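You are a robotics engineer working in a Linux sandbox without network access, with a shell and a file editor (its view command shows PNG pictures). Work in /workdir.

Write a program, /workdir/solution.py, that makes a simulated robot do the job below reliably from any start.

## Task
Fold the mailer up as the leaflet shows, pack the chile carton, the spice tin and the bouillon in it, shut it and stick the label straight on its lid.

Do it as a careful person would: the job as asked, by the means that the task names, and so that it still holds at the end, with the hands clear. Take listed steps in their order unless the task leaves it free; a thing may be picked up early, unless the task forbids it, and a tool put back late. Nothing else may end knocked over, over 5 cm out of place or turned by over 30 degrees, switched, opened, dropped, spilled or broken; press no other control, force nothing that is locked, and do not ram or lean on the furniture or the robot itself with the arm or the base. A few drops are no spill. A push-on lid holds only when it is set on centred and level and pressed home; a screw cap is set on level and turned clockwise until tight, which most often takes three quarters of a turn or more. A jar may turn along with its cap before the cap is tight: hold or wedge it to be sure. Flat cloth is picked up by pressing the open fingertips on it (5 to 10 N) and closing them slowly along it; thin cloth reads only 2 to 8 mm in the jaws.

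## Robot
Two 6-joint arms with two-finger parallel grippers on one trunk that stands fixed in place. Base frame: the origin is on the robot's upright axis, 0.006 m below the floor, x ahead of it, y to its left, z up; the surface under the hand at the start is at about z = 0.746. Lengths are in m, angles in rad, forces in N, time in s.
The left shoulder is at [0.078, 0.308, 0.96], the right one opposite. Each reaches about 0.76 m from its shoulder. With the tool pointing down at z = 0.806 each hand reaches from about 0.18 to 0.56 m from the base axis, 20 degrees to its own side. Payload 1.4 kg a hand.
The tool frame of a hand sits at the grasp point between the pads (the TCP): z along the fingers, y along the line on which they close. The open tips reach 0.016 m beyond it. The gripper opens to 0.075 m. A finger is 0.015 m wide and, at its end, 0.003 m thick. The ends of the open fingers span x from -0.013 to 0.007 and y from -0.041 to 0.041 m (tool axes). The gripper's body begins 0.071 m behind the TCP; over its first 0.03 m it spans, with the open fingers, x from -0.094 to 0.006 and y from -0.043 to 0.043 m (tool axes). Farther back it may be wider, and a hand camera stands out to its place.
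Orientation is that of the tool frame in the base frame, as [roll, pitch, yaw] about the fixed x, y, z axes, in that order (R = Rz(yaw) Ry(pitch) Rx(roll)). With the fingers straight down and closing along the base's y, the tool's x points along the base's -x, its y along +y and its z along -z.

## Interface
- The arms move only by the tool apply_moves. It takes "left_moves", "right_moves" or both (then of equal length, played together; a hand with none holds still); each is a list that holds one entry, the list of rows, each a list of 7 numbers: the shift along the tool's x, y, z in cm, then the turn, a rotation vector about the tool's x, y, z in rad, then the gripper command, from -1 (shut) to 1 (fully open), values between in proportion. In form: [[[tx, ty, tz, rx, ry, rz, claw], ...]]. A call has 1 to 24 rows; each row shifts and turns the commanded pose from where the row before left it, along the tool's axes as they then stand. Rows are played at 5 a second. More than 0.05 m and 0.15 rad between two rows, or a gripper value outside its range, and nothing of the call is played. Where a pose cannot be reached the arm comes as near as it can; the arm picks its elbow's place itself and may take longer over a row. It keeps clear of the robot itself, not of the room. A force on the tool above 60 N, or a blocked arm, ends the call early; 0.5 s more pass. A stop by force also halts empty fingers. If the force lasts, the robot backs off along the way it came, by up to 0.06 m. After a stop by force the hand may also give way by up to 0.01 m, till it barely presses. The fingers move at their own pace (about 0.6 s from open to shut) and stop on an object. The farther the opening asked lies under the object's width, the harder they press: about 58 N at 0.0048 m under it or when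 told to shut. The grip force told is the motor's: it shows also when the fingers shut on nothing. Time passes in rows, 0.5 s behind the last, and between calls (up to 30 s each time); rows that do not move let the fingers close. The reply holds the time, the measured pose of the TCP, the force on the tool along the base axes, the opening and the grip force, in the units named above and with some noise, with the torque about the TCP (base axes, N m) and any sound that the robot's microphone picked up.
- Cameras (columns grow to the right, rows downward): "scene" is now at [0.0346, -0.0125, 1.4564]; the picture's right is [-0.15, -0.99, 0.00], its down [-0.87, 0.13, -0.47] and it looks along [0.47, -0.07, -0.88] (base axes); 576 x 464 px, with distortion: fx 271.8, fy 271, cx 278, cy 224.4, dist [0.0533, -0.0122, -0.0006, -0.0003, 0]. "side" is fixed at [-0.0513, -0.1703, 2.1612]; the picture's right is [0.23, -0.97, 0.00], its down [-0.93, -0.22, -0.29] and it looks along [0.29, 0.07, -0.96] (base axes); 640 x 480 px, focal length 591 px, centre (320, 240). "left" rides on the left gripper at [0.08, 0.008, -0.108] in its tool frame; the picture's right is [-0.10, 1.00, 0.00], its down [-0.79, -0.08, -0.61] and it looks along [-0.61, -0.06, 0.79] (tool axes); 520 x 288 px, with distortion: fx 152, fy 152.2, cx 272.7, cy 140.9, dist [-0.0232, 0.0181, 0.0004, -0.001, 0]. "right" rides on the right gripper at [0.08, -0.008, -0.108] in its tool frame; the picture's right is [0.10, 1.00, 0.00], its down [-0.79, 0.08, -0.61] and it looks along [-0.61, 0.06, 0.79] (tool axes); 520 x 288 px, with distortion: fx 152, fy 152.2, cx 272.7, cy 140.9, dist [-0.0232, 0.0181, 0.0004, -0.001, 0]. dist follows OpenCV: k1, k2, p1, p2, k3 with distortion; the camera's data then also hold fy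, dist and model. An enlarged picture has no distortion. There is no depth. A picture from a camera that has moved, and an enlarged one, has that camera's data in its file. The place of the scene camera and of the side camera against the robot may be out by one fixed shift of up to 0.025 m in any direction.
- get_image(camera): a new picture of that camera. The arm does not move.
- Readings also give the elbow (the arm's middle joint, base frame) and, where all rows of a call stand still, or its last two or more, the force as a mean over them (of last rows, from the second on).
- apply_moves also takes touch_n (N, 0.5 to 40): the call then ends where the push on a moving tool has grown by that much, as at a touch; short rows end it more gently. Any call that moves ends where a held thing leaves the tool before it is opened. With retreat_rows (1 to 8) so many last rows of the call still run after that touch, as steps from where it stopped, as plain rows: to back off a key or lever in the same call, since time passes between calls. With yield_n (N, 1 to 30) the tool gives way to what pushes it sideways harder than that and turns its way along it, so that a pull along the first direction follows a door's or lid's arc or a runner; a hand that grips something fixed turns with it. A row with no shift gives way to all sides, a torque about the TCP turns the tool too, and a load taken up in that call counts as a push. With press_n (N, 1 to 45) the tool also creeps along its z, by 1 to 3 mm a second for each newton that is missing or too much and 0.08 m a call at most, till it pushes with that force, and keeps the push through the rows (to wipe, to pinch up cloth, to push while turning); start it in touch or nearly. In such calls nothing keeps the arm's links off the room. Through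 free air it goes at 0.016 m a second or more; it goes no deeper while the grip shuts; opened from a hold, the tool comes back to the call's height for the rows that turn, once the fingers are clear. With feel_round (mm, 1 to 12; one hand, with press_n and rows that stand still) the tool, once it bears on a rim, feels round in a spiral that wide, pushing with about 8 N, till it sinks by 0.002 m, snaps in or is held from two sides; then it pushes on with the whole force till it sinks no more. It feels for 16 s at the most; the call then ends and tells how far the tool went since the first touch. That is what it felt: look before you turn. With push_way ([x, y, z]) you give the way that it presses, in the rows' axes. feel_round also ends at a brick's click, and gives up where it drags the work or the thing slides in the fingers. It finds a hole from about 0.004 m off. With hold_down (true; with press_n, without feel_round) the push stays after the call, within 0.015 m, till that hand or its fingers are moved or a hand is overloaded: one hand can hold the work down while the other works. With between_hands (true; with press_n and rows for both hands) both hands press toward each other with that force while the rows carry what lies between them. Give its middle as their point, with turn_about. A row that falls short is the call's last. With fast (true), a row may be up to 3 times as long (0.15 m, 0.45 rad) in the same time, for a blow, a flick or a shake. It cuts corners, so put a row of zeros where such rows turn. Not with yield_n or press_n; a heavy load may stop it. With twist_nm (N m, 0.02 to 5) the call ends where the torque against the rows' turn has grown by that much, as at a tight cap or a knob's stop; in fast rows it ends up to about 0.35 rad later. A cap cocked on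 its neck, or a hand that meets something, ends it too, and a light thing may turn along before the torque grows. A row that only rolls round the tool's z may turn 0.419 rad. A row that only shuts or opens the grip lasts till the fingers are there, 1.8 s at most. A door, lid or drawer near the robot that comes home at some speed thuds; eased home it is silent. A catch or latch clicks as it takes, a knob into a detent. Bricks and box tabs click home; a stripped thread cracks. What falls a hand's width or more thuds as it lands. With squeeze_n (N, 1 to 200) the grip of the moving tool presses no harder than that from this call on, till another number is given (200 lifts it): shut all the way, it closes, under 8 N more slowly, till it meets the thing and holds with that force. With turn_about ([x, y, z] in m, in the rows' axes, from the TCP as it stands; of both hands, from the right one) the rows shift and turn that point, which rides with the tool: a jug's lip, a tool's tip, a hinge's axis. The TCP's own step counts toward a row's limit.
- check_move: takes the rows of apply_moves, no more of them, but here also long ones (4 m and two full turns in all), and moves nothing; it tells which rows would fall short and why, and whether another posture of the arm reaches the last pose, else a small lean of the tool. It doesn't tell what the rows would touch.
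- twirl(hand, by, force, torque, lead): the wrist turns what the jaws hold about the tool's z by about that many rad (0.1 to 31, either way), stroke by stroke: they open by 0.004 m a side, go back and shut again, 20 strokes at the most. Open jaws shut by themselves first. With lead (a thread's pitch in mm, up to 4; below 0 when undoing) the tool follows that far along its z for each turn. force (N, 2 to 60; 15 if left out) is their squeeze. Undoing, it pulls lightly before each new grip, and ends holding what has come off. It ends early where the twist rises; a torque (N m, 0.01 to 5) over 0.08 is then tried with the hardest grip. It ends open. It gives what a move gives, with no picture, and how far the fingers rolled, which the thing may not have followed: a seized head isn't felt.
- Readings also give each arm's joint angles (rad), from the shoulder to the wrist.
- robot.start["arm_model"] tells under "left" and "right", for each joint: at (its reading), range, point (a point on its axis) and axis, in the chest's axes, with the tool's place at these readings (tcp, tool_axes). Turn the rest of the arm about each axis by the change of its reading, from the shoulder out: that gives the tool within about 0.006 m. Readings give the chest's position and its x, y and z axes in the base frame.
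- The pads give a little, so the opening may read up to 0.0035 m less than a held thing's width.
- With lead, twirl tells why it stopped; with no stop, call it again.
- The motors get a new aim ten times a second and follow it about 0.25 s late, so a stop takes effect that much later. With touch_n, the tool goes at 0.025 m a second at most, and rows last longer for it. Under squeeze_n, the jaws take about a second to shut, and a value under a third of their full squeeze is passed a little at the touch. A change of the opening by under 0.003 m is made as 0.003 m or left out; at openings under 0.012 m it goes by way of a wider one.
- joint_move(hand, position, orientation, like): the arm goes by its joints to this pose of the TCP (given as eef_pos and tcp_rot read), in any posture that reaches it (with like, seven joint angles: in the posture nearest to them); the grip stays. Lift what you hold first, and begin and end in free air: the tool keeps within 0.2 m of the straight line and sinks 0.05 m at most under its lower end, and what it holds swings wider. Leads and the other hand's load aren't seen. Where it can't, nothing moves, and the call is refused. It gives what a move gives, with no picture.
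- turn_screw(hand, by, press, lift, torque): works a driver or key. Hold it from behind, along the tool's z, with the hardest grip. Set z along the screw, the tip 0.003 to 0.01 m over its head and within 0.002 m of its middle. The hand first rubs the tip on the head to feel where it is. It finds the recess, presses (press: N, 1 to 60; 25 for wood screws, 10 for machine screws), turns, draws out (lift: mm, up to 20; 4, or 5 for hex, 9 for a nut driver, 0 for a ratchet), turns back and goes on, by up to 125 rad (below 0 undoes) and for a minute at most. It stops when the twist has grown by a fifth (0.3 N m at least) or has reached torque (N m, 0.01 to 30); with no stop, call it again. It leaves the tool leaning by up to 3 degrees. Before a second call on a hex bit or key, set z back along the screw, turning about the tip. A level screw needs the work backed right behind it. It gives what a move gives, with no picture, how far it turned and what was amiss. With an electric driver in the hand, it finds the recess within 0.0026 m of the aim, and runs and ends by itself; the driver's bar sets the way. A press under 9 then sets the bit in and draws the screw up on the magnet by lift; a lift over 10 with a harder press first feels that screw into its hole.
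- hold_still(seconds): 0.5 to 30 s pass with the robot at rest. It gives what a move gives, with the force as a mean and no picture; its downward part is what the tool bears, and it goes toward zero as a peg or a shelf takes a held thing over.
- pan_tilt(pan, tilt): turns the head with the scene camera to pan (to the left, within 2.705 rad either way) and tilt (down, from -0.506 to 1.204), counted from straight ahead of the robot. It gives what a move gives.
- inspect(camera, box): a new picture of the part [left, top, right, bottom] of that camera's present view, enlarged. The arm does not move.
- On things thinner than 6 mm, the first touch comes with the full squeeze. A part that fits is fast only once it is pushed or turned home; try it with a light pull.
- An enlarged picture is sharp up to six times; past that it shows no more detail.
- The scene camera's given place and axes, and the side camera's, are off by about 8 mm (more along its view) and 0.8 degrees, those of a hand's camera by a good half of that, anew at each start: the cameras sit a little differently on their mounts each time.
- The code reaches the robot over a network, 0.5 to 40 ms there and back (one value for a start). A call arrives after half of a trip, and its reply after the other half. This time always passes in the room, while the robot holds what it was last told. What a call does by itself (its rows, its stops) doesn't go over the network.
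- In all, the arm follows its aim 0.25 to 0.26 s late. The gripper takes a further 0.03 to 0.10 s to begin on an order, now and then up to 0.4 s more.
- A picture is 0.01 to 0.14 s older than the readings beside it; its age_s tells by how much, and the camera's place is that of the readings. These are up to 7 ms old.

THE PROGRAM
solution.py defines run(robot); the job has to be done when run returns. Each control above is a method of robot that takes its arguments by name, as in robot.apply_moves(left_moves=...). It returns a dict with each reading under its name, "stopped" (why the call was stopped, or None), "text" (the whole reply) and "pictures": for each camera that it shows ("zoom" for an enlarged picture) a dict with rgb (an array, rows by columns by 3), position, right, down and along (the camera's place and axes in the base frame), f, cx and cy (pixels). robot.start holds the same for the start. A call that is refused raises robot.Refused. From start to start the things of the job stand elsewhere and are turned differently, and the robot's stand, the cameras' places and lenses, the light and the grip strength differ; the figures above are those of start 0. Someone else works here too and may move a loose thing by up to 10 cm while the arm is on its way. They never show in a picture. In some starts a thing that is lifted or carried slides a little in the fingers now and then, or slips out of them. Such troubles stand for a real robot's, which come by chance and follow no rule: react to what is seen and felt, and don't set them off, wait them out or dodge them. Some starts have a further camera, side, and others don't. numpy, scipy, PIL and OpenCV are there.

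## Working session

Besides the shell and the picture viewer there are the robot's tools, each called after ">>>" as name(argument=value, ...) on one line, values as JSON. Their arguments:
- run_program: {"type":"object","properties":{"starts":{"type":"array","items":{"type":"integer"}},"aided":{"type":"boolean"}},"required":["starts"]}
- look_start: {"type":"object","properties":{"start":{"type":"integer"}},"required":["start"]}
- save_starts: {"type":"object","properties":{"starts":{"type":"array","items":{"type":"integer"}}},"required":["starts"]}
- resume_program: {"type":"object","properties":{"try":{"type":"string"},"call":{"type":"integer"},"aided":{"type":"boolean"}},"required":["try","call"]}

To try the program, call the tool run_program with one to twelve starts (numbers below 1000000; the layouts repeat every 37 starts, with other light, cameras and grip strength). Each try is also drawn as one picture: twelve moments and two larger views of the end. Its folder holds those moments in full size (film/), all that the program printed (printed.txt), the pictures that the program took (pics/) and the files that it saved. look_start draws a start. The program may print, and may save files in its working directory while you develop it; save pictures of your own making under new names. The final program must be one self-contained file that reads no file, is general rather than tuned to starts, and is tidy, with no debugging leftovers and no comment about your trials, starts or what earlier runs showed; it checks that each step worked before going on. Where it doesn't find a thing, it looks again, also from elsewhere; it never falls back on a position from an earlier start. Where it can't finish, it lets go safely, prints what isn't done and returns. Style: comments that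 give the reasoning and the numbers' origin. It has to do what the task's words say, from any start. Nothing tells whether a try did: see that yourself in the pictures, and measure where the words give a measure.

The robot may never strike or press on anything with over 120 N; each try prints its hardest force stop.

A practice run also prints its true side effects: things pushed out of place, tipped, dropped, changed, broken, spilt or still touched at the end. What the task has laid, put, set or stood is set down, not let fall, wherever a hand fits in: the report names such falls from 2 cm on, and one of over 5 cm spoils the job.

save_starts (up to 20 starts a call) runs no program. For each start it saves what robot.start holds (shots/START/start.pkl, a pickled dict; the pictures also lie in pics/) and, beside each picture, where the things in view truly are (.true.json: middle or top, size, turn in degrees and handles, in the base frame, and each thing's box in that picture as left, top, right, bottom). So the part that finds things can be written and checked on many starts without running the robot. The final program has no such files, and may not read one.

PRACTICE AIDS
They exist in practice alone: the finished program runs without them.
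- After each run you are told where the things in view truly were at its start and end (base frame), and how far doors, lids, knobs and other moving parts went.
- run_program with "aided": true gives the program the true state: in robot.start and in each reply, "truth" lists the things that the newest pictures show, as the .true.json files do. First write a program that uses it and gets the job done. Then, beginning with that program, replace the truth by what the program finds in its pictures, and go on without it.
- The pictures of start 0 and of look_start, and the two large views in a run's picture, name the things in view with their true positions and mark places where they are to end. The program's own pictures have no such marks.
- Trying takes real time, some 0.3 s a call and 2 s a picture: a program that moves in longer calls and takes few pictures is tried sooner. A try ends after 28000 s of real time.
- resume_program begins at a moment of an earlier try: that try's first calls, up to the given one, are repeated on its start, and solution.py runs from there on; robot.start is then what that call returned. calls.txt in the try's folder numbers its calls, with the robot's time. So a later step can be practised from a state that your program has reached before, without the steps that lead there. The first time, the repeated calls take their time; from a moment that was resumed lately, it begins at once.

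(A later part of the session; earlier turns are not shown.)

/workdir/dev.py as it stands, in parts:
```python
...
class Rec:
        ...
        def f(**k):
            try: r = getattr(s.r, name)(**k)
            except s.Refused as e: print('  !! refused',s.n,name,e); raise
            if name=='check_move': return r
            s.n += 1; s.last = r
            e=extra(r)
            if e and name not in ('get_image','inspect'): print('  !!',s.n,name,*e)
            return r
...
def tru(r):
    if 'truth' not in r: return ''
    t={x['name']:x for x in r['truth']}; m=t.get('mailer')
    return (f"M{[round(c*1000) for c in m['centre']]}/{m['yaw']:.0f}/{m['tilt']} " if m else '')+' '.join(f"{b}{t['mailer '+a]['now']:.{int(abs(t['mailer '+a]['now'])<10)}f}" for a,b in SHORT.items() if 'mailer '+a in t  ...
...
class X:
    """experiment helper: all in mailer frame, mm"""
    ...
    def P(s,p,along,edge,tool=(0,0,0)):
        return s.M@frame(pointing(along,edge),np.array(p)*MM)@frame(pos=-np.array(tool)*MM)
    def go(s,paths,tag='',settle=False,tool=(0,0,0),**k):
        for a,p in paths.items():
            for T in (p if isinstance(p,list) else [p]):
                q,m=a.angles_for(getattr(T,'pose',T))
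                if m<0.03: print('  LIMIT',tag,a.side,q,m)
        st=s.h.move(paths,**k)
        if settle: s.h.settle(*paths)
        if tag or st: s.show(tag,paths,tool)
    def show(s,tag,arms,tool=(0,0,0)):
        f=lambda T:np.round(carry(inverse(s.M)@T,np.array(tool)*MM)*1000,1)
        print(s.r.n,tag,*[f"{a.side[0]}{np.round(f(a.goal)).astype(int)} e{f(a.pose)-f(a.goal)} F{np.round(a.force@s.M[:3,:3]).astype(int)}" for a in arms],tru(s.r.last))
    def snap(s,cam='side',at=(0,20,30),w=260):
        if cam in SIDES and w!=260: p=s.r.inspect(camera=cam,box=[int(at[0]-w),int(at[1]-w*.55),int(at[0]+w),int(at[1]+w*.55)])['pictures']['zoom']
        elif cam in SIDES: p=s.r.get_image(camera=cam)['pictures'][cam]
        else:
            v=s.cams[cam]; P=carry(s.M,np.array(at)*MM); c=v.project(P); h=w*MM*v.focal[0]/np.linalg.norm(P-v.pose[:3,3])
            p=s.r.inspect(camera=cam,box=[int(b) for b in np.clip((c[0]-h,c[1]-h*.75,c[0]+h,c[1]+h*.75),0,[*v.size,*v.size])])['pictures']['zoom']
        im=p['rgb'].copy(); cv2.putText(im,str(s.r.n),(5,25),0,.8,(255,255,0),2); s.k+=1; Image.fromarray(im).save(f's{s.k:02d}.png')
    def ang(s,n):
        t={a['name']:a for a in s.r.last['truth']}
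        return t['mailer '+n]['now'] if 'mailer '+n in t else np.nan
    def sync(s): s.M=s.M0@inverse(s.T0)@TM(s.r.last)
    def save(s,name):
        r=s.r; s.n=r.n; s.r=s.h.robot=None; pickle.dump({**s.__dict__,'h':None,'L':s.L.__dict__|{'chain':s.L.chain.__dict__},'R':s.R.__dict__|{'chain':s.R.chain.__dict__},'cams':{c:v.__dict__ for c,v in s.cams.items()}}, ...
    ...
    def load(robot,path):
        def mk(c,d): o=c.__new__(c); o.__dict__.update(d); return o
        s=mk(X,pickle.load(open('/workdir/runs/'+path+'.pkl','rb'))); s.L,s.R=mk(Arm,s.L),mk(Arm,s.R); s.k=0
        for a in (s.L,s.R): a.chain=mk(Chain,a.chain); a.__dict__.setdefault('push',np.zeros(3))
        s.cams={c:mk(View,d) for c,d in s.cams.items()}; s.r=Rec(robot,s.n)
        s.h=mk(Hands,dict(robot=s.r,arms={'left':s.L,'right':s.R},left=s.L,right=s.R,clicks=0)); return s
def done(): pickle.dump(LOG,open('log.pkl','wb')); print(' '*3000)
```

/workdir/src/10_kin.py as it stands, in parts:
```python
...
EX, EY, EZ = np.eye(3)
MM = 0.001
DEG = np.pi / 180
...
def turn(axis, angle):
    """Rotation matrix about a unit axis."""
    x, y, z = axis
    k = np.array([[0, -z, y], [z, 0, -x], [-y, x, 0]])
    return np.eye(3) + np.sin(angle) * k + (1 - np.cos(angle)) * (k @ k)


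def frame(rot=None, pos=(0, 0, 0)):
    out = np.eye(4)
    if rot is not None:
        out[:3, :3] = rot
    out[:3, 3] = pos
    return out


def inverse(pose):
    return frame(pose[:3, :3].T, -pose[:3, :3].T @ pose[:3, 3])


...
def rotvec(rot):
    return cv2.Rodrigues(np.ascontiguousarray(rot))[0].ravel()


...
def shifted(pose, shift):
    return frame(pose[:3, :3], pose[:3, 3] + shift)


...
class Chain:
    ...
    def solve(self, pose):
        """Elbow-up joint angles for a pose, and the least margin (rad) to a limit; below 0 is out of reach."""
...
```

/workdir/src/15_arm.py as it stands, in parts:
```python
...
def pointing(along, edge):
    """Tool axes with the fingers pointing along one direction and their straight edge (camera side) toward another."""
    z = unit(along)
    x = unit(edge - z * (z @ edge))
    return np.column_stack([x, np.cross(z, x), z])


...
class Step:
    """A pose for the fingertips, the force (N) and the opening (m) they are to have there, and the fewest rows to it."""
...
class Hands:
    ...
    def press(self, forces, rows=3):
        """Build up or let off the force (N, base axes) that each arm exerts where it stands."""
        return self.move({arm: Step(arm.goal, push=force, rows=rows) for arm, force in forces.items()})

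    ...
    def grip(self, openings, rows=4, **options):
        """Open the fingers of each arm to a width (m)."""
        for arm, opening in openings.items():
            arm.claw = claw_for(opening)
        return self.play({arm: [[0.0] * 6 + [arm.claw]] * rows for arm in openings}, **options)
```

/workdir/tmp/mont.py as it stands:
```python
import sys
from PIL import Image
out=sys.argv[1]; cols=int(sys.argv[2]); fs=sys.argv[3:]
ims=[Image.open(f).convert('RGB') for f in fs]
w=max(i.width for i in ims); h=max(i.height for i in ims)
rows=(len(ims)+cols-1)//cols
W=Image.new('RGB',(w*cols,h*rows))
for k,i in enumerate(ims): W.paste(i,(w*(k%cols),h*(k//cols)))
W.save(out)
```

```bash
cd /workdir && ./last 2
```

```text
runs/017_start31
79 hold l[-70 45 1] e[-2.7 -4.9 -9.8] F[ 3 3 28] M[431, -6, 738]/-78/0 
81 table r[ 50 -131 1] e[ 0.5 -1.5 -1.3] F[0 1 2] M[431, -6, 738]/-78/0 
82 p4 r[ 50 -130 1] e[-1.2 3.4 -1.4] F[ 1 -9 1] M[431, -6, 738]/-78/0 
83 a3 r[ 50 -129 3] e[-1.7 3.3 -2.2] F[ 0 -7 -3] M[431, -6, 738]/-78/0 F1.5
84 a6 r[ 50 -129 7] e[-1.6 3. -4.7] F[ 0 -6 -3] M[431, -6, 738]/-78/0 F2.3
85 a9 r[ 50 -129 10] e[-1.4 3.2 -5.5] F[-1 -7 -3] M[431, -6, 738]/-78/0 F4.6
86 a12 r[ 50 -128 13] e[-0.5 3.7 -5.3] F[ 0 -6 -4] M[432, -6, 738]/-78/0 F7.3
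87 a16 r[ 50 -127 17] e[ 1.7 5.1 -6.5] F[ 0 -7 -5] M[434, -7, 738]/-77/0 F9.8
88 a20 r[ 50 -126 22] e[-16. 60.3 17.8] F[-1 1 0] M[434, -7, 738]/-77/0 
90 table r[ 108 -128 1] e[ 4.6 -2.1 -1. ] F[ 0 -1 5] M[434, -7, 738]/-77/0 
91 p4 r[ 108 -127 1] e[ 1.3 2.9 -1.2] F[ 1 -9 2] M[434, -7, 738]/-77/0 
92 a3 r[ 108 -127 3] e[ 1.5 3. -3.2] F[ 0 -6 -3] M[434, -7, 738]/-77/0 
93 a6 r[ 108 -127 6] e[ 2.8 4.2 -3.6] F[ 0 -8 -2] M[435, -7, 738]/-77/0 F2.9
94 a9 r[ 108 -126 10] e[ 4.7 6.1 -4.1] F[ 1 -7 -4] M[436, -7, 738]/-76/0 F5.2
95 a12 r[ 108 -126 13] e[ 5.9 11.5 -2.8] F[ 2 -3 -3] M[437, -8, 738]/-75/0 
96 a16 r[ 108 -125 17] e[-14.4 65. 20.8] F[-1 0 -1] M[437, -8, 738]/-75/0 
98 table r[ 30 -131 1] e[ 3.8 0. -0.7] F[0 0 4] M[437, -8, 738]/-75/0 
 !! 99 apply_moves right hand out of reach, approached as far as the arm can: row 3 (row 3: the arm would meet the other arm; short by 0.011 m and 0.035 rad)
100 p4 r[ 32 -126 0] e[ 2. -1.8 0.2] F[-1 -1 1] M[437, -8, 738]/-75/0 
 !! 101 apply_moves right hand out of reach, approached as far as the arm can: row 3 (row 3: the arm would meet the other arm; short by 0.006 m and 0.017 rad)
102 a3 r[ 32 -126 1] e[ 1.6 -2.3 0. ] F[ 0 -1 0] M[437, -8, 738]/-75/0 F1.0
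 !! 103 apply_moves right hand out of reach, approached as far as the arm can: row 3 (row 3: the arm would meet the other arm; short by 0.003 m and 0.017 rad)
104 a6 r[ 32 -126 3] e[ 2.3 -2.1 0.3] F[ 1 -1 1] M[438, -8, 738]/-75/0 F3.1
 !! 105 apply_moves right hand out of reach, approached as far as the arm can: row 3 (row 3: the arm would meet the other arm; short by 0.01 m and 0.035 rad)
106 a9 r[ 33 -125 4] e[ 0.8 -2.7 0.1] F[0 0 0] M[438, -8, 738]/-75/0 F3.9
 !! 107 apply_moves right hand out of reach, approached as far as the arm can: row 3 (row 3: the arm would meet the other arm; short by 0.008 m and 0.035 rad)
108 a12 r[ 14 -72 30] e[-0.3 0.9 0.7] F[-1 0 0] M[438, -8, 738]/-75/0 F1.1
 !! 109 apply_moves right hand out of reach, approached as far as the arm can: row 3 (row 3: the arm would meet the other arm; short by 0.012 m and 0.035 rad)
110 a16 r[ 13 -64 33] e[-0.8 -1.2 -0.7] F[0 0 0] M[438, -8, 738]/-75/0 F1.1
 !! 111 apply_moves right hand out of reach, approached as far as the arm can: row 2 (row 2: the arm would meet the other arm; short by 0.013 m and 0.035 rad)
112 a20 r[ 14 -64 34] e[-0.9 -1.5 -1. ] F[1 1 0] M[438, -8, 738]/-75/0 F1.1
 !! 113 apply_moves right hand out of reach, approached as far as the arm can: row 1 (row 1: the arm would meet the other arm; short by 0.017 m and 0.035 rad)
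114 a30 r[ 14 -64 32] e[-1.4 -1. 0. ] F[-1 0 -1] M[438, -8, 738]/-75/0 F1.1
 !! 115 apply_moves right hand out of reach, approached as far as the arm can: row 1 (row 1: the arm would meet the other arm; short by 0.013 m and 0.017 rad)
116 a45 r[ 12 -65 33] e[0.5 0.2 0.3] F[0 1 1] M[438, -8, 738]/-75/0 F1.1
 !! 117 apply_moves right hand out of reach, approached as far as the arm can: row 1 (row 1: the arm would meet the other arm; short by 0.01 m and 0.017 rad)
118 a60 r[ 13 -64 35] e[ 1.1 -0.4 -0.5] F[-1 0 0] M[438, -8, 738]/-75/0 F1.1
119 off r[ 30 -98 55] e[-0.4 -0.4 -1.3] F[ 1 -3 0] M[438, -8, 738]/-75/0 F1.1
CHECKPOINT up 119
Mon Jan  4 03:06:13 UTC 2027
```

```bash
cd /workdir
cat > exp/e9.py <<'E'
def lifter(x,n,e,w):
    n,e=np.array(n,float),np.array(e,float); side=-np.sign(np.cross(-EZ,e)@n)
    def pose(p,ramp,lean,yaw,corner,w=w):
        ramp,lean,yaw=np.array([ramp,lean,yaw])*DEG
        rot=turn(np.cross(n,e),yaw)@turn(np.cross(-EZ,n),ramp)@turn(np.cross(EZ,e),lean)@pointing(-EZ,e)
        return x.M@frame(rot,np.array(p)*MM)@frame(pos=-np.array([corner,side*w/2,0])*MM)
    return pose,side
def run(robot):
    x=X.load(robot,'012_start31/cal'); L,R,P=x.L,x.R,x.P; W=x.M[:3,:3]
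    w=34; f,side=lifter(x,EY,EX,w); t1=(-6,side*w/2,0); t2=(6,side*w/2,0); X0=35
    hl=lambda p:P(p,(.5,0,-1),(-1,-.2,0),(6,0,0))
    x.go({L:hl((25,45,25)),R:Step(f((X0,-132,20),8,-1,6,-6),opening=w*MM)})
    x.go({L:hl((25,45,1)),R:f((X0,-132,8),8,-1,6,-6)},pace=.008); x.h.press({L:-20*EZ}); x.show('hold',[L])
    x.go({R:f((X0,-131,0),8,-1,6,-6)},'table',pace=.004,tool=t1)
    x.go({R:Step(f((X0,-129,0),8,-1,6,-6),push=W@(0,5.5,-2),rows=4)},'push',tool=t1)
    x.go({R:Step(f((X0,-128,7),12,18,6,-6),push=W@(0,5.5,1.5),rows=4)},'lean',tool=t1,rest=0)
    x.go({R:Step(f((X0+11,-127,4),28,18,-6,6),push=W@(0,5.5,1.5),rows=3)},'yaw',tool=t2,rest=0)
    x.snap('right',(290,122),30)
    def arc(a,r,push): 
        c,s=np.cos(a*DEG),np.sin(a*DEG)
        return Step(f((X0+11,-66.5-r*c,r*s),30,18,-3,6),push=W@push,rows=3)
    for a,r,p in ((10,60,(0,5,2)),(25,57,(0,5,3)),(40,48,(0,5,3)),(55,36,(0,4,2))):
        x.go({R:arc(a,r,p)},f'a{a}',tool=t2,rest=0)
        if x.ang('front wall')<3: return done()
    x.snap('right',(290,122),60)
    def pinch(a,r=36,w=0):
        c,s=np.cos(a*DEG),np.sin(a*DEG)
        return Step(f((X0+11,-66.5-r*c,r*s),90-a,18,0,6,0),push=-2.5*EZ,opening=w,rows=4)
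    x.go({R:pinch(60)},'pinch',tool=(6,0,0)); print(R.width)
    x.go({L:[Step(L.goal,push=0*EZ,rows=3),hl((-100,45,100))]})
    x.save('pinched')
    for a in (90,120):
        x.go({R:pinch(a)},'fold',tool=(6,0,0)); x.snap()
    x.go({R:pinch(90)},'back',tool=(6,0,0))
    x.go({R:Step(R.goal,push=0*EZ,opening=.05,rows=4)},'open',tool=(6,0,0)); x.snap()
    x.save('front')
    done()
E
./mk exp/e9.py
```

```text
(no output)
```

>>> resume_program(try="012_start31", call=76, aided=true)

```text
start 31: the program ran to its end; ended at 149 s after 23 calls; force stops 0; side effects: none; picture: runs/018_start31/film.png
truly, at the start (base frame, m): mailer middle [0.431, -0.006, 0.738], turned -78.0 degrees; chile carton middle [0.421, 0.431, 0.745], turned -58.0 degrees; mailer inside top [0.435, -0.005, 0.739], turned -78.0 degrees; spice tin middle [0.374, 0.313, 0.745], turned -20.0 degrees; bouillon middle [0.228, -0.37, 0.744], turned -90.0 degrees; label middle [0.389, -0.405, 0.811], turned -94.0 degrees; mailer right front ear middle [0.362, -0.152, 0.738], turned to -0.0 degrees (shut 90.0, open 0.0); mailer right outer wall middle [0.458, -0.138, 0.738], turned to 0.0 degrees (shut 90.0, open 0.0); mailer right wall top middle [0.465, -0.172, 0.738], turned to 0.0 degrees (shut 90.0, open 0.0); mailer right inner wall middle [0.472, -0.206, 0.738], turned to 0.0 degrees (shut 90.0, open 0.0); mailer front wall middle [0.335, -0.025, 0.738], turned to 0.0 degrees (shut 90.0, open 0.0); mailer left front ear middle [0.31, 0.102, 0.738], turned to -0.0 degrees (shut 90.0, open 0.0); mailer left wall top middle [0.397, 0.161, 0.738], turned to 0.0 degrees (shut 90.0, open 0.0); mailer left inner wall middle [0.39, 0.194, 0.738], turned to 0.0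 degrees (shut 90.0, open 0.0); mailer left outer wall middle [0.404, 0.126, 0.738], turned to 0.0 degrees (shut 90.0, open 0.0); mailer right back ear middle [0.552, -0.114, 0.738], turned to 0.0 degrees (shut 90.0, open 0.0)
truly, at the end (base frame, m): mailer middle [0.469, 0.004, 0.738], turned -78.0 degrees; chile carton middle [0.421, 0.431, 0.745], turned -58.0 degrees; mailer inside top [0.473, 0.004, 0.739], turned -78.0 degrees; spice tin middle [0.374, 0.313, 0.745], turned -20.0 degrees; bouillon middle [0.228, -0.37, 0.744], turned -90.0 degrees; label middle [0.389, -0.405, 0.811], turned -94.0 degrees; mailer front wall middle [0.396, -0.011, 0.768], turned to 75.8 degrees (shut 90.0, open 0.0); mailer right front ear middle [0.422, -0.139, 0.767], turned to -1.5 degrees (shut 90.0, open 0.0); mailer left outer wall middle [0.442, 0.136, 0.738], turned to 0.0 degrees (shut 90.0, open 0.0); mailer left front ear middle [0.37, 0.116, 0.767], turned to -1.5 degrees (shut 90.0, open 0.0); mailer left wall top middle [0.435, 0.17, 0.738], turned to 0.0 degrees (shut 90.0, open 0.0); mailer right outer wall middle [0.496, -0.129, 0.738], turned to 0.0 degrees (shut 90.0, open 0.0); mailer left back ear middle [0.538, 0.15, 0.738], turned to 0.0 degrees (shut 90.0, open 0.0); mailer left inner wall middle [0.428, 0.204, 0.738], turned to 0.0 degrees (shut 90.0, open 0.0); mailer right wall top middle [0.503, -0.163, 0.738], turned to 0.0 degrees (shut 90.0, open 0.0); mailer back wall middle [0.565, 0.023, 0.738], turned to -0.0 degrees (shut 90.0, open 0.0)
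truly, parts that move: mailer right front ear turns from 90 (shut) to 0 (open) degrees: -0 at the start, -14.9 to -0 on the way, -1.5 at the end; mailer right outer wall turns from 90 (shut) to 0 (open) degrees: 0 at the start, 0 to 0.1 on the way, 0 at the end; mailer right wall top turns from 90 (shut) to 0 (open) degrees: 0 at the start, 0 to 0 on the way, 0 at the end; mailer right inner wall turns from 90 (shut) to 0 (open) degrees: 0 at the start, 0 to 0 on the way, 0 at the end; mailer front wall turns from 90 (shut) to 0 (open) degrees: 0 at the start, 0 to 143.4 on the way, 75.8 at the end; mailer left front ear turns from 90 (shut) to 0 (open) degrees: -0 at the start, -14.9 to -0 on the way, -1.5 at the end; mailer left wall top turns from 90 (shut) to 0 (open) degrees: 0 at the start, 0 to 0 on the way, 0 at the end; mailer left inner wall turns from 90 (shut) to 0 (open) degrees: 0 at the start, 0 to 0 on the way, 0 at the end
```

```bash
cd /workdir && ./last 2
```

```text
runs/018_start31
 !! 79 apply_moves left hand out of reach, approached as far as the arm can: row 3 (row 3: the arm would meet the other arm; short by 0.015 m and 0.035 rad)
80 hold l[27 41 -3] e[3.4 3.1 7. ] F[-2 -1 4] M[431, -6, 738]/-78/0 
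81 table r[ 35 -131 0] e[ 1. -1.2 0. ] F[ 0 -1 4] M[431, -6, 738]/-78/0 
82 push r[ 35 -129 0] e[-0.6 2. -0.2] F[ 1 -8 4] M[431, -6, 738]/-78/0 
83 lean r[ 35 -128 7] e[3.9 7.8 1.6] F[-1 -2 -2] M[438, -6, 740]/-77/2 F2.9 B1.5
84 yaw r[ 46 -127 4] e[2.8 9.4 2.9] F[ 0 -3 -2] M[439, -5, 740]/-78/2 F3.2 B1.9
86 a10 r[ 46 -126 10] e[2. 8.1 2.1] F[ 1 -2 -3] M[439, -5, 742]/-78/3 F4.3 B3.1
87 a25 r[ 46 -118 24] e[ 2.1 2.3 -0.1] F[ 1 -6 -4] M[440, -5, 745]/-78/6 F6.6 B5.6
88 a40 r[ 46 -103 31] e[0.2 4.1 1. ] F[ 2 -8 1] M[455, -2, 747]/-78/8 F6.9 B7.8
89 a55 r[ 46 -87 30] e[ 1.4 -2.4 -2.3] F[ 2 -8 1] M[465, 0, 746]/-78/7 F6.1 B6.8
91 pinch r[ 46 -84 31] e[ 0.8 1. -3.1] F[0 1 2] M[469, 2, 743]/-78/5 F14 B4.6
0.0055
CHECKPOINT pinched 92
93 fold r[ 46 -66 36] e[-0.8 -3.3 3.8] F[ 0 -5 7] M[469, 3, 738]/-78/0 F44
 LIMIT fold right [ 0.51 1.4942 0.24 1.8877 1.0996 -1.1893] -0.35183135229540596
95 fold r[ 46 -48 31] e[-5. 64.7 7.7] F[ 5 -1 15] M[469, 4, 738]/-78/0 F143 Lfe-15 Rfe-15
97 back r[ 46 -66 36] e[-0.9 24.9 22.8] F[ 3 2 10] M[469, 4, 738]/-78/0 F78 Lfe-1.5 Rfe-1.5
98 open r[ 46 -66 36] e[0.5 8.3 8.9] F[0 1 1] M[469, 4, 738]/-78/0 F76 Lfe-1.5 Rfe-1.5
CHECKPOINT front 99
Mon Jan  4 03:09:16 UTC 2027
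```

```bash
cd /workdir
python3 tmp/mont.py tmp/a.png 3 runs/004_start6/g?.png; python3 -c "
import pickle;s=pickle.load(open('shots/31/start.pkl','rb'));print(s['arm_model']['right']['range'])"
```

```text
[[-2.58309, 3.01942], [-1.53589, 2.05949], [0.0, 0.0], [0.03491, 3.05433], [-1.53589, 1.53589], [0.03491, 3.10669], [-2.05949, 2.05949]]
```

View /workdir/tmp/a.png

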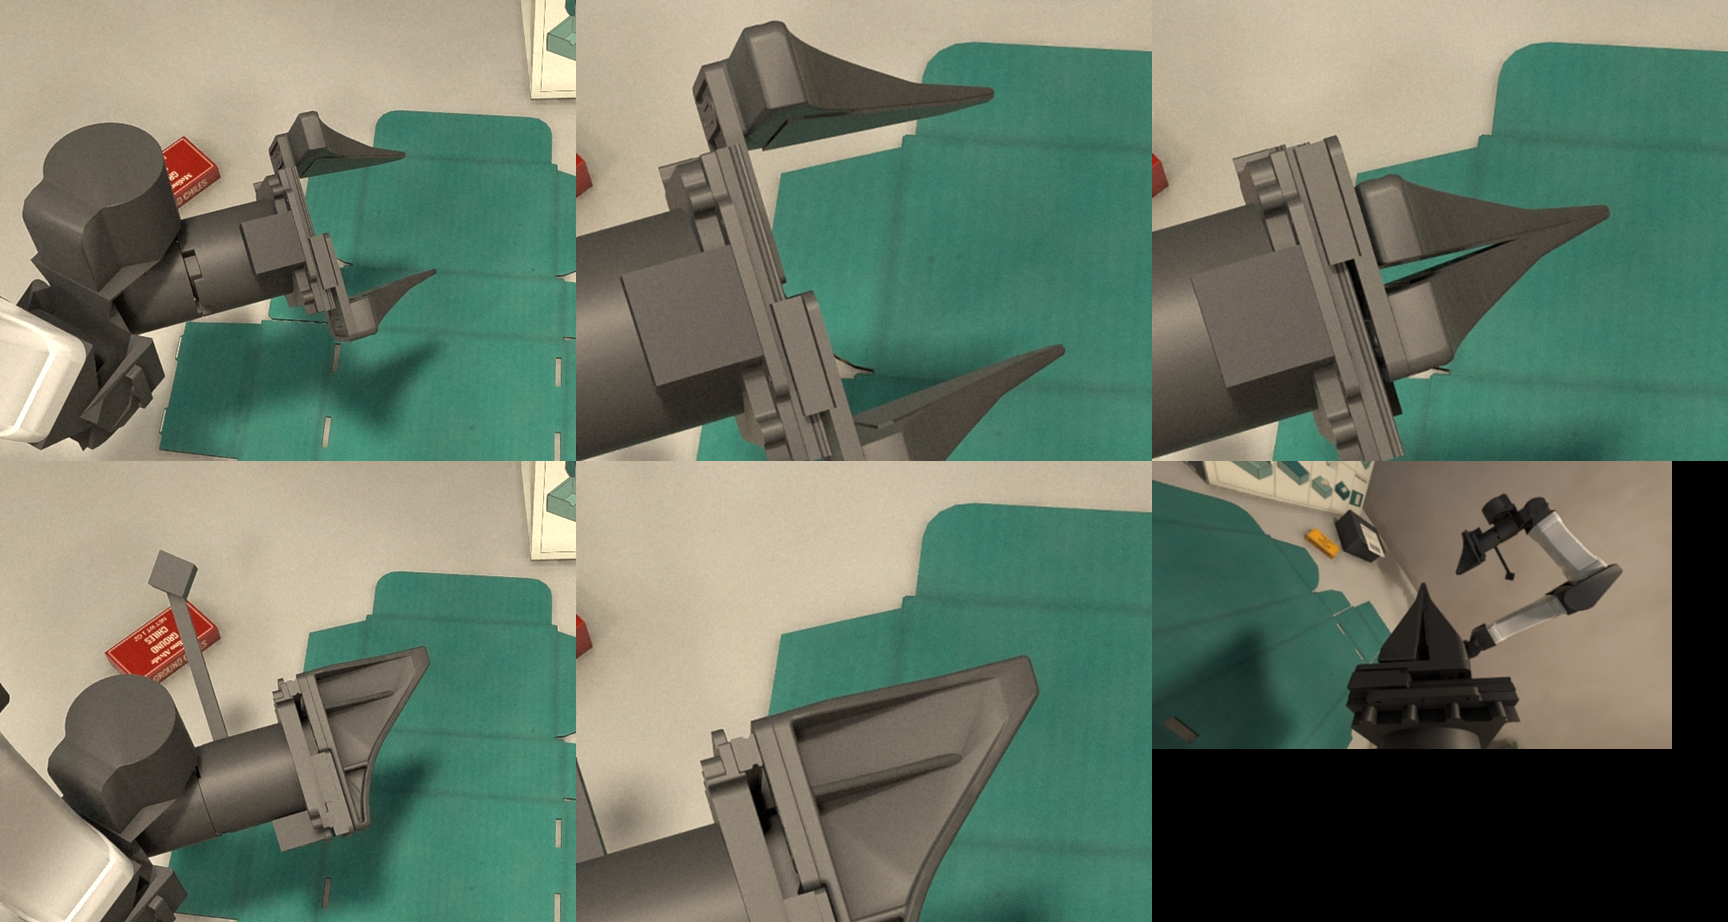

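```bash
cd /workdir && cat > exp/e10.py <<'E'
def run(robot):
    x=X.load(robot,'018_start31/front'); L,R,P=x.L,x.R,x.P; x.sync(); W=x.M[:3,:3]
    hl=lambda p:P(p,(.6,0,-1),(-1,-.2,0),(6,0,0))
    hr=lambda p:P(p,(-.4,.3,-1),(1,-.2,0))
    x.go({R:hr((46,-80,110))}); x.h.grip({R:0})
    x.go({L:hl((-70,45,25))}); x.go({L:hl((-70,45,1))},pace=.008); x.h.press({L:-25*EZ}); x.show('hold',[L])
    def at(a,r=52): return hr((70,-66.5-r*np.cos(a*DEG),r*np.sin(a*DEG)))
    x.go({R:[hr((70,-120,100)),at(50)]})
    for a,t in ((100,0),(130,0),(130,20),(150,0),(170,0),(170,20)):
        x.go({R:[at(b) for b in np.linspace(60,a,5)]},f'to{a}',pace=.012); x.sync()
        if t: print('   held',tru(x.r.hold_still(seconds=t)))
        x.go({R:[at(b) for b in np.linspace(a,50,4)]},f'back',pace=.02)
    print('   later',tru(x.r.hold_still(seconds=20)))
    x.go({R:[hr((70,-120,100)),hr((70,-10,100)),at(140)]})
    for a in (80,60,30):
        x.go({R:[at(b) for b in np.linspace(130,a,4)]},f'to{a}',pace=.012); x.sync()
        x.go({R:[at(b) for b in np.linspace(a,140,4)]},f'back',pace=.02)
    t0=time.time()
    r=x.r.check_move(right_moves=[[[-1.5,0,0,0,0,0,-1]]*12]); print({k:v for k,v in r.items() if k!='truth'},time.time()-t0)
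    done()
E
./mk exp/e10.py
```

```text
(no output)
```

>>> resume_program(try="018_start31", call=99, aided=true)

```text
start 31: the program ran to its end; ended at 269 s after 29 calls; force stops 0; side effects: kit box is still touched; picture: runs/019_start31/film.png
truly, at the start (base frame, m): mailer middle [0.431, -0.006, 0.738], turned -78.0 degrees; chile carton middle [0.421, 0.431, 0.745], turned -58.0 degrees; mailer inside top [0.435, -0.005, 0.739], turned -78.0 degrees; spice tin middle [0.374, 0.313, 0.745], turned -20.0 degrees; bouillon middle [0.228, -0.37, 0.744], turned -90.0 degrees; label middle [0.389, -0.405, 0.811], turned -94.0 degrees; mailer right front ear middle [0.362, -0.152, 0.738], turned to -0.0 degrees (shut 90.0, open 0.0); mailer right outer wall middle [0.458, -0.138, 0.738], turned to 0.0 degrees (shut 90.0, open 0.0); mailer right wall top middle [0.465, -0.172, 0.738], turned to 0.0 degrees (shut 90.0, open 0.0); mailer right inner wall middle [0.472, -0.206, 0.738], turned to 0.0 degrees (shut 90.0, open 0.0); mailer front wall middle [0.335, -0.025, 0.738], turned to 0.0 degrees (shut 90.0, open 0.0); mailer left front ear middle [0.31, 0.102, 0.738], turned to -0.0 degrees (shut 90.0, open 0.0); mailer left wall top middle [0.397, 0.161, 0.738], turned to 0.0 degrees (shut 90.0, open 0.0); mailer left inner wall middle [0.39, 0.194, 0.738], turned to 0.0 degrees (shut 90.0, open 0.0); mailer left outer wall middle [0.404, 0.126, 0.738], turned to 0.0 degrees (shut 90.0, open 0.0); mailer right back ear middle [0.552, -0.114, 0.738], turned to 0.0 degrees (shut 90.0, open 0.0)
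truly, at the end (base frame, m): mailer middle [0.469, 0.003, 0.738], turned -78.0 degrees; chile carton middle [0.421, 0.431, 0.745], turned -58.0 degrees; mailer inside top [0.473, 0.004, 0.739], turned -78.0 degrees; spice tin middle [0.374, 0.313, 0.745], turned -20.0 degrees; bouillon middle [0.228, -0.37, 0.744], turned -90.0 degrees; label middle [0.389, -0.405, 0.811], turned -94.0 degrees; mailer right front ear middle [0.406, -0.135, 0.765], turned to -38.5 degrees (shut 90.0, open 0.0); mailer left outer wall middle [0.442, 0.136, 0.738], turned to 0.1 degrees (shut 90.0, open 0.0); mailer left back ear middle [0.537, 0.15, 0.738], turned to 0.0 degrees (shut 90.0, open 0.0); mailer right outer wall middle [0.496, -0.129, 0.738], turned to 0.0 degrees (shut 90.0, open 0.0); mailer front wall middle [0.399, -0.011, 0.769], turned to 82.5 degrees (shut 90.0, open 0.0); mailer back wall middle [0.565, 0.023, 0.738], turned to 0.0 degrees (shut 90.0, open 0.0); mailer left wall top middle [0.435, 0.17, 0.738], turned to -0.0 degrees (shut 90.0, open 0.0); mailer right wall top middle [0.503, -0.163, 0.738], turned to 0.0 degrees (shut 90.0, open 0.0); mailer right inner wall middle [0.509, -0.197, 0.738], turned to -0.0 degrees (shut 90.0, open 0.0); mailer left inner wall middle [0.428, 0.204, 0.738], turned to -0.0 degrees (shut 90.0, open 0.0)
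truly, parts that move: mailer right front ear turns from 90 (shut) to 0 (open) degrees: -0 at the start, -69.1 to -0 on the way, -38.5 at the end; mailer right outer wall turns from 90 (shut) to 0 (open) degrees: 0 at the start, 0 to 0.1 on the way, 0 at the end; mailer right wall top turns from 90 (shut) to 0 (open) degrees: 0 at the start, 0 to 0 on the way, 0 at the end; mailer right inner wall turns from 90 (shut) to 0 (open) degrees: 0 at the start, 0 to 0 on the way, -0 at the end; mailer front wall turns from 90 (shut) to 0 (open) degrees: 0 at the start, 0 to 158.2 on the way, 82.5 at the end; mailer left front ear turns from 90 (shut) to 0 (open) degrees: -0 at the start, -69.1 to -0 on the way, -39.2 at the end; mailer left wall top turns from 90 (shut) to 0 (open) degrees: 0 at the start, 0 to 0 on the way, -0 at the end; mailer left inner wall turns from 90 (shut) to 0 (open) degrees: 0 at the start, 0 to 0 on the way, -0 at the end
```

```bash
cd /workdir && W=1500 ./last 2
```

```text
runs/019_start31
104 hold l[-65 46 4] e[ -3.6 -8.4 -11.1] F[ 1 0 25] M[469, 3, 738]/-78/0 F74 Lfe-1.5 Rfe-1.5
106 to100 r[ 70 -58 51] e[-2.9 -7. -4.2] F[ 0 -4 1] M[469, 3, 738]/-78/0 F97 Lfe-1.5 Rfe-1.5
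107 back r[ 70 -100 40] e[ 1.4 0. -3.4] F[ 0 3 -1] M[469, 3, 738]/-78/0 F76 Lfe-1.5 Rfe-1.5
108 to130 r[ 70 -33 40] e[-2.9 -9.2 -2.3] F[ 0 -5 2] M[469, 3, 738]/-78/0 F127 Lfe-1.5 Rfe-1.5
109 back r[ 70 -100 40] e[ 2.1 -0.8 -2.5] F[ 0 3 -1] M[469, 3, 738]/-78/0 F76 Lfe-1.5 Rfe-1.5
110 to130 r[ 70 -33 40] e[ -1.8 -11. -1.4] F[ 0 -5 3] M[469, 3, 738]/-78/0 F125 Lfe-1.5 Rfe-1.5
 held M[469, 3, 738]/-78/0 F125 Lfe-1.5 Rfe-1.5
112 back r[ 70 -100 40] e[ 2.2 -1.7 -3.3] F[ 0 2 -1] M[469, 3, 738]/-78/0 F76 Lfe-1.5 Rfe-1.5
113 to150 r[ 70 -22 26] e[ -2.7 -15. 4.4] F[ 1 -9 8] M[469, 3, 738]/-78/0 F139 Lfe-8.0 Rfe-8.0
114 back r[ 70 -100 40] e[ 1.4 -1.5 -3.3] F[ 0 3 -1] M[469, 3, 738]/-78/0 F78 Lfe-1.5 Rfe-1.5
115 to170 r[ 70 -15 9] e[ -3.2 -17.8 17.2] F[ 3 -11 16] M[469, 3, 738]/-78/0 F146 Lfe-24 Rfe-24
116 back r[ 70 -100 40] e[ 1.8 -2. -2.7] F[ 0 2 -1] M[469, 3, 738]/-78/0 F82 Lfe-9.5 Rfe-9.5
117 to170 r[ 70 -15 9] e[ -1.7 -16.8 15.9] F[ 2 -11 16] M[469, 3, 738]/-78/0 F148 Lfe-29 Rfe-29
 held M[469, 3, 738]/-78/0 F158 Lfe-69 Rfe-69
119 back r[ 70 -100 40] e[ 2.5 -1.9 -4.4] F[ 0 3 -1] M[469, 3, 738]/-78/0 F95 Lfe-39 Rfe-39
 later M[469, 3, 738]/-78/0 F95 Lfe-39 Rfe-39
122 to80 r[ 70 -76 51] e[ 1.1 10.5 0.7] F[ 0 4 -2] M[469, 3, 738]/-78/0 F82 Lfe-39 Rfe-39
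123 back r[ 70 -27 33] e[-0.9 -0.8 -2.9] F[ 0 -3 1] M[469, 3, 738]/-78/0 F82 Rfe-39
124 to60 r[ 70 -92 45] e[ 0.6 23.9 8.8] F[ 1 6 -1] M[469, 3, 739]/-78/1 F79 B0.8 Lfe-39 Rfe-39
125 back r[ 70 -27 33] e[-1.8 -2.2 -3.7] F[ 0 -3 0] M[469, 3, 738]/-78/0 F82 Rfe-39
126 to30 r[ 70 -112 26] e[ 1.9 45.9 25.4] F[2 6 3] M[469, 3, 738]/-78/0 F82 Lfe-39 Rfe-39
127 back r[ 70 -27 33] e[ 0.2 -2. -3.3] F[ 0 -3 0] M[469, 3, 738]/-78/0 F82 Rfe-38
{'stopped': None, 'text': 'right hand would fall short: row 9, 10, 11, 12 (row 9: the arm would meet the other arm; short by 0.005 m and 0.0 rad; no clear posture reaches the last pose from here; it does with the tool turned by [0.384, 0.314, 0.175] rad about the base axes)', 'right hand would fall short': 'row 9, 10, 11, 12 (row 9: the arm would meet the other arm; short by 0.005 m and 0.0 rad; no clear posture reaches the last pose from here; it does with the tool turned by [0.384, 0.314, 0.175] rad about the base axes)', 'pictures': {}} 0.08725953102111816
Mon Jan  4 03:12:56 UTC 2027
```

```bash
cd /workdir && cat > exp/e11.py <<'E'
def probe(x,n):
    L,R=x.L,x.R; rng=np.random.default_rng(0); out=[]
    def row(a,b,claw): d=inverse(a)@b; return [*map(float,100*d[:3,3]),*map(float,rotvec(d[:3,:3])),claw]
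    while len(out)<n:
        T={}
        c=np.array([rng.uniform(.33,.5),rng.uniform(-.1,.1),rng.uniform(.76,.95)]); body=len(out)%3==2
        for a in (L,R):
            sg=-a.sign; z=np.array([rng.uniform(-.5,1.2),-sg*rng.uniform(-.3,1.5),-1]); b=np.pi-sg*rng.uniform(-1.2,2.6)
            p=c+[rng.uniform(-.1,.1),sg*rng.uniform(-.01,.09),rng.uniform(-.05,.05)]
            if body: p=np.array([rng.uniform(.15,.38),sg*rng.uniform(-.1,.5),rng.uniform(.75,.95)])
            T[a]=frame(pointing(z,np.array([np.cos(b),np.sin(b),0])),p)
        if body: a=(L,R)[rng.integers(2)]; T[a]=frame(pointing(-EZ,-EX),[.3,-a.sign*.5,1.0])
        if min(a.chain.solve(T[a])[1] for a in T)<.08: continue
        cl={a:float(rng.choice([-1,1])) for a in T}
        try: r=x.r.r.check_move(left_moves=[[row(L.command,T[L],cl[L])]],right_moves=[[row(R.command,T[R],cl[R])]])
        except x.r.Refused as e: print(e); continue
        out.append((T[L],T[R],cl[L],cl[R],r['text']))
    pickle.dump(out,open('probe.pkl','wb'))
def run(robot):
    x=X.load(robot,'016_start31/up'); L,R,P=x.L,x.R,x.P; x.sync(); W=x.M[:3,:3]
    hr=lambda p:P(p,(-.15,.3,-1),(0,-1,0))
    x.go({R:hr((190,-95,80))}); x.h.grip({R:0})
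    def at(a,r=54): return hr((100+r*np.cos(a*DEG),-92,r*np.sin(a*DEG)+2))
    A=lambda:x.ang('right front ear')
    x.go({R:[hr((180,-92,12)),at(12,58)]})
    for a,t in ((50,8),(80,0),(80,8),(110,0),(110,8),(140,0),(140,8),(160,0),(160,8)):
        x.go({R:[at(b) for b in np.linspace(20,a,5)]},pace=.02); o=[a,t,A(),np.round(R.force@W)]
        if t: x.r.hold_still(seconds=t); o.append(A())
        x.go({R:[at(b) for b in np.linspace(a,14,4)[1:]]},pace=.03); print(*o,'->',A())
    x.go({R:[hr((160,-92,100)),hr((50,-92,100)),at(150)]})
    for a in (90,80,70,60,45,30):
        x.go({R:[at(b) for b in np.linspace(140,a,4)]},pace=.02); o=[a,A()]
        x.go({R:[at(b) for b in np.linspace(a,150,4)[1:]]},pace=.03); print(*o,'->',A())
    x.go({L:Step(L.goal,push=0*EZ,rows=3)})
    x.go({a:shifted(a.goal,.1*EZ) for a in (L,R)})
    x.go({a:frame(pointing(-EZ,-EX),[0.36,-a.sign*.3,0.92]) for a in (L,R)},by_joints=True)
    probe(x,1500)
    done()
E
./mk exp/e11.py
```

```text
(no output)
```

>>> resume_program(try="016_start31", call=105, aided=true)

```text
start 31: the program ran to its end; ended at 311 s after 1542 calls; force stops 0; side effects: none; picture: runs/020_start31/film.png
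truly, at the start (base frame, m): mailer middle [0.431, -0.006, 0.738], turned -78.0 degrees; chile carton middle [0.421, 0.431, 0.745], turned -58.0 degrees; mailer inside top [0.435, -0.005, 0.739], turned -78.0 degrees; spice tin middle [0.374, 0.313, 0.745], turned -20.0 degrees; bouillon middle [0.228, -0.37, 0.744], turned -90.0 degrees; label middle [0.389, -0.405, 0.811], turned -94.0 degrees; mailer right front ear middle [0.362, -0.152, 0.738], turned to -0.0 degrees (shut 90.0, open 0.0); mailer right outer wall middle [0.458, -0.138, 0.738], turned to 0.0 degrees (shut 90.0, open 0.0); mailer right wall top middle [0.465, -0.172, 0.738], turned to 0.0 degrees (shut 90.0, open 0.0); mailer right inner wall middle [0.472, -0.206, 0.738], turned to 0.0 degrees (shut 90.0, open 0.0); mailer front wall middle [0.335, -0.025, 0.738], turned to 0.0 degrees (shut 90.0, open 0.0); mailer left front ear middle [0.31, 0.102, 0.738], turned to -0.0 degrees (shut 90.0, open 0.0); mailer left wall top middle [0.397, 0.161, 0.738], turned to 0.0 degrees (shut 90.0, open 0.0); mailer left inner wall middle [0.39, 0.194, 0.738], turned to 0.0 degrees (shut 90.0, open 0.0); mailer left outer wall middle [0.404, 0.126, 0.738], turned to 0.0 degrees (shut 90.0, open 0.0); mailer right back ear middle [0.552, -0.114, 0.738], turned to 0.0 degrees (shut 90.0, open 0.0)
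truly, at the end (base frame, m): mailer middle [0.431, -0.005, 0.738], turned -79.0 degrees; chile carton middle [0.421, 0.431, 0.745], turned -58.0 degrees; mailer inside top [0.434, -0.005, 0.739], turned -79.0 degrees; spice tin middle [0.374, 0.313, 0.745], turned -20.0 degrees; bouillon middle [0.228, -0.37, 0.744], turned -90.0 degrees; label middle [0.389, -0.405, 0.811], turned -94.0 degrees; label feeder middle [0.422, -0.408, 0.774], turned -94.0 degrees; mailer left inner wall middle [0.39, 0.195, 0.738], turned to -0.0 degrees (shut 90.0, open 0.0); mailer left wall top middle [0.397, 0.161, 0.738], turned to -0.0 degrees (shut 90.0, open 0.0); mailer right front ear middle [0.359, -0.14, 0.762], turned to 53.8 degrees (shut 90.0, open 0.0); mailer right inner wall middle [0.471, -0.206, 0.739], turned to 0.3 degrees (shut 90.0, open 0.0); mailer left outer wall middle [0.404, 0.127, 0.738], turned to 0.0 degrees (shut 90.0, open 0.0); mailer right wall top middle [0.464, -0.172, 0.738], turned to 0.1 degrees (shut 90.0, open 0.0); mailer left back ear middle [0.5, 0.141, 0.738], turned to 0.0 degrees (shut 90.0, open 0.0); mailer left front ear middle [0.31, 0.103, 0.738], turned to 0.0 degrees (shut 90.0, open 0.0); mailer right outer wall middle [0.457, -0.138, 0.738], turned to 0.5 degrees (shut 90.0, open 0.0)
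truly, parts that move: mailer right front ear turns from 90 (shut) to 0 (open) degrees: -0 at the start, -0 to 164.4 on the way, 53.8 at the end; mailer right outer wall turns from 90 (shut) to 0 (open) degrees: 0 at the start, 0 to 4.9 on the way, 0.5 at the end; mailer right wall top turns from 90 (shut) to 0 (open) degrees: 0 at the start, 0 to 14.4 on the way, 0.1 at the end; mailer right inner wall turns from 90 (shut) to 0 (open) degrees: 0 at the start, 0 to 14.1 on the way, 0.3 at the end; mailer front wall turns from 90 (shut) to 0 (open) degrees: 0 at the start, 0 to 0.2 on the way, -0 at the end; mailer left front ear turns from 90 (shut) to 0 (open) degrees: -0 at the start, -0 to -0 on the way, 0 at the end; mailer left wall top turns from 90 (shut) to 0 (open) degrees: 0 at the start, 0 to 0 on the way, -0 at the end; mailer left inner wall turns from 90 (shut) to 0 (open) degrees: 0 at the start, 0 to 0 on the way, -0 at the end
```

```bash
cd /workdir && ./last 2
```

```text
runs/020_start31
50 8 54.3 [ 1. -0. -2.] 54.3 -> 21.8
80 0 80.3 [ 1. -1. -1.] -> 38.7
80 8 81.9 [ 1. 0. -2.] 81.9 -> 46.5
110 0 109.3 [ 2. -2. 1.] -> 54.5
110 8 110.7 [ 2. -3. 1.] 110.8 -> 64.6
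140 0 141.9 [ 2. -2. 1.] -> 72.7
140 8 143.0 [ 2. -2. 1.] 143.0 -> 84.9
160 0 162.5 [ 2. -2. 1.] -> 89.7
160 8 164.4 [ 2. -2. 1.] 164.3 -> 98.6
90 82.9 -> 82.9
80 77.0 -> 79.3
70 66.1 -> 79.3
60 56.4 -> 79.3
45 38.0 -> 67.8
30 24.2 -> 53.8
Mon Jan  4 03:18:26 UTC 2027
```

```bash
cd /workdir
cat > tmp/t.py <<'E'
from u import *
import re,collections
D=pickle.load(open('runs/020_start31/probe.pkl','rb'))
c=collections.Counter(re.sub(r'[-\d.]+','#',re.sub(r'; (no clear|another|it does).*?\)(?=\n|$)','',d[4])) for d in D)
for k,v in c.most_common(14): print(v,repr(k[:330]))
E
python3 tmp/t.py
```

```text
1246 'every row is in reach'
99 'left hand would fall short: row # (row #: the arm would meet the other arm; short by # m and # rad\nright hand would fall short: row # (row #: the arm would meet the other arm; short by # m and # rad'
64 "right hand would fall short: row # (row #: the arm would meet the robot's body; short by # m and # rad"
54 "left hand would fall short: row # (row #: the arm would meet the robot's body; short by # m and # rad"
20 'right hand would fall short: row # (row #: the arm would meet the other arm; short by # m and # rad'
16 'left hand would fall short: row # (row #: the arm would meet the other arm; short by # m and # rad'
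1 "left hand would fall short: row # (row #: the arm would meet the robot's body; short by # m and # rad\nright hand would fall short: row # (row #: the arm would meet the other arm; short by # m and # rad"
```

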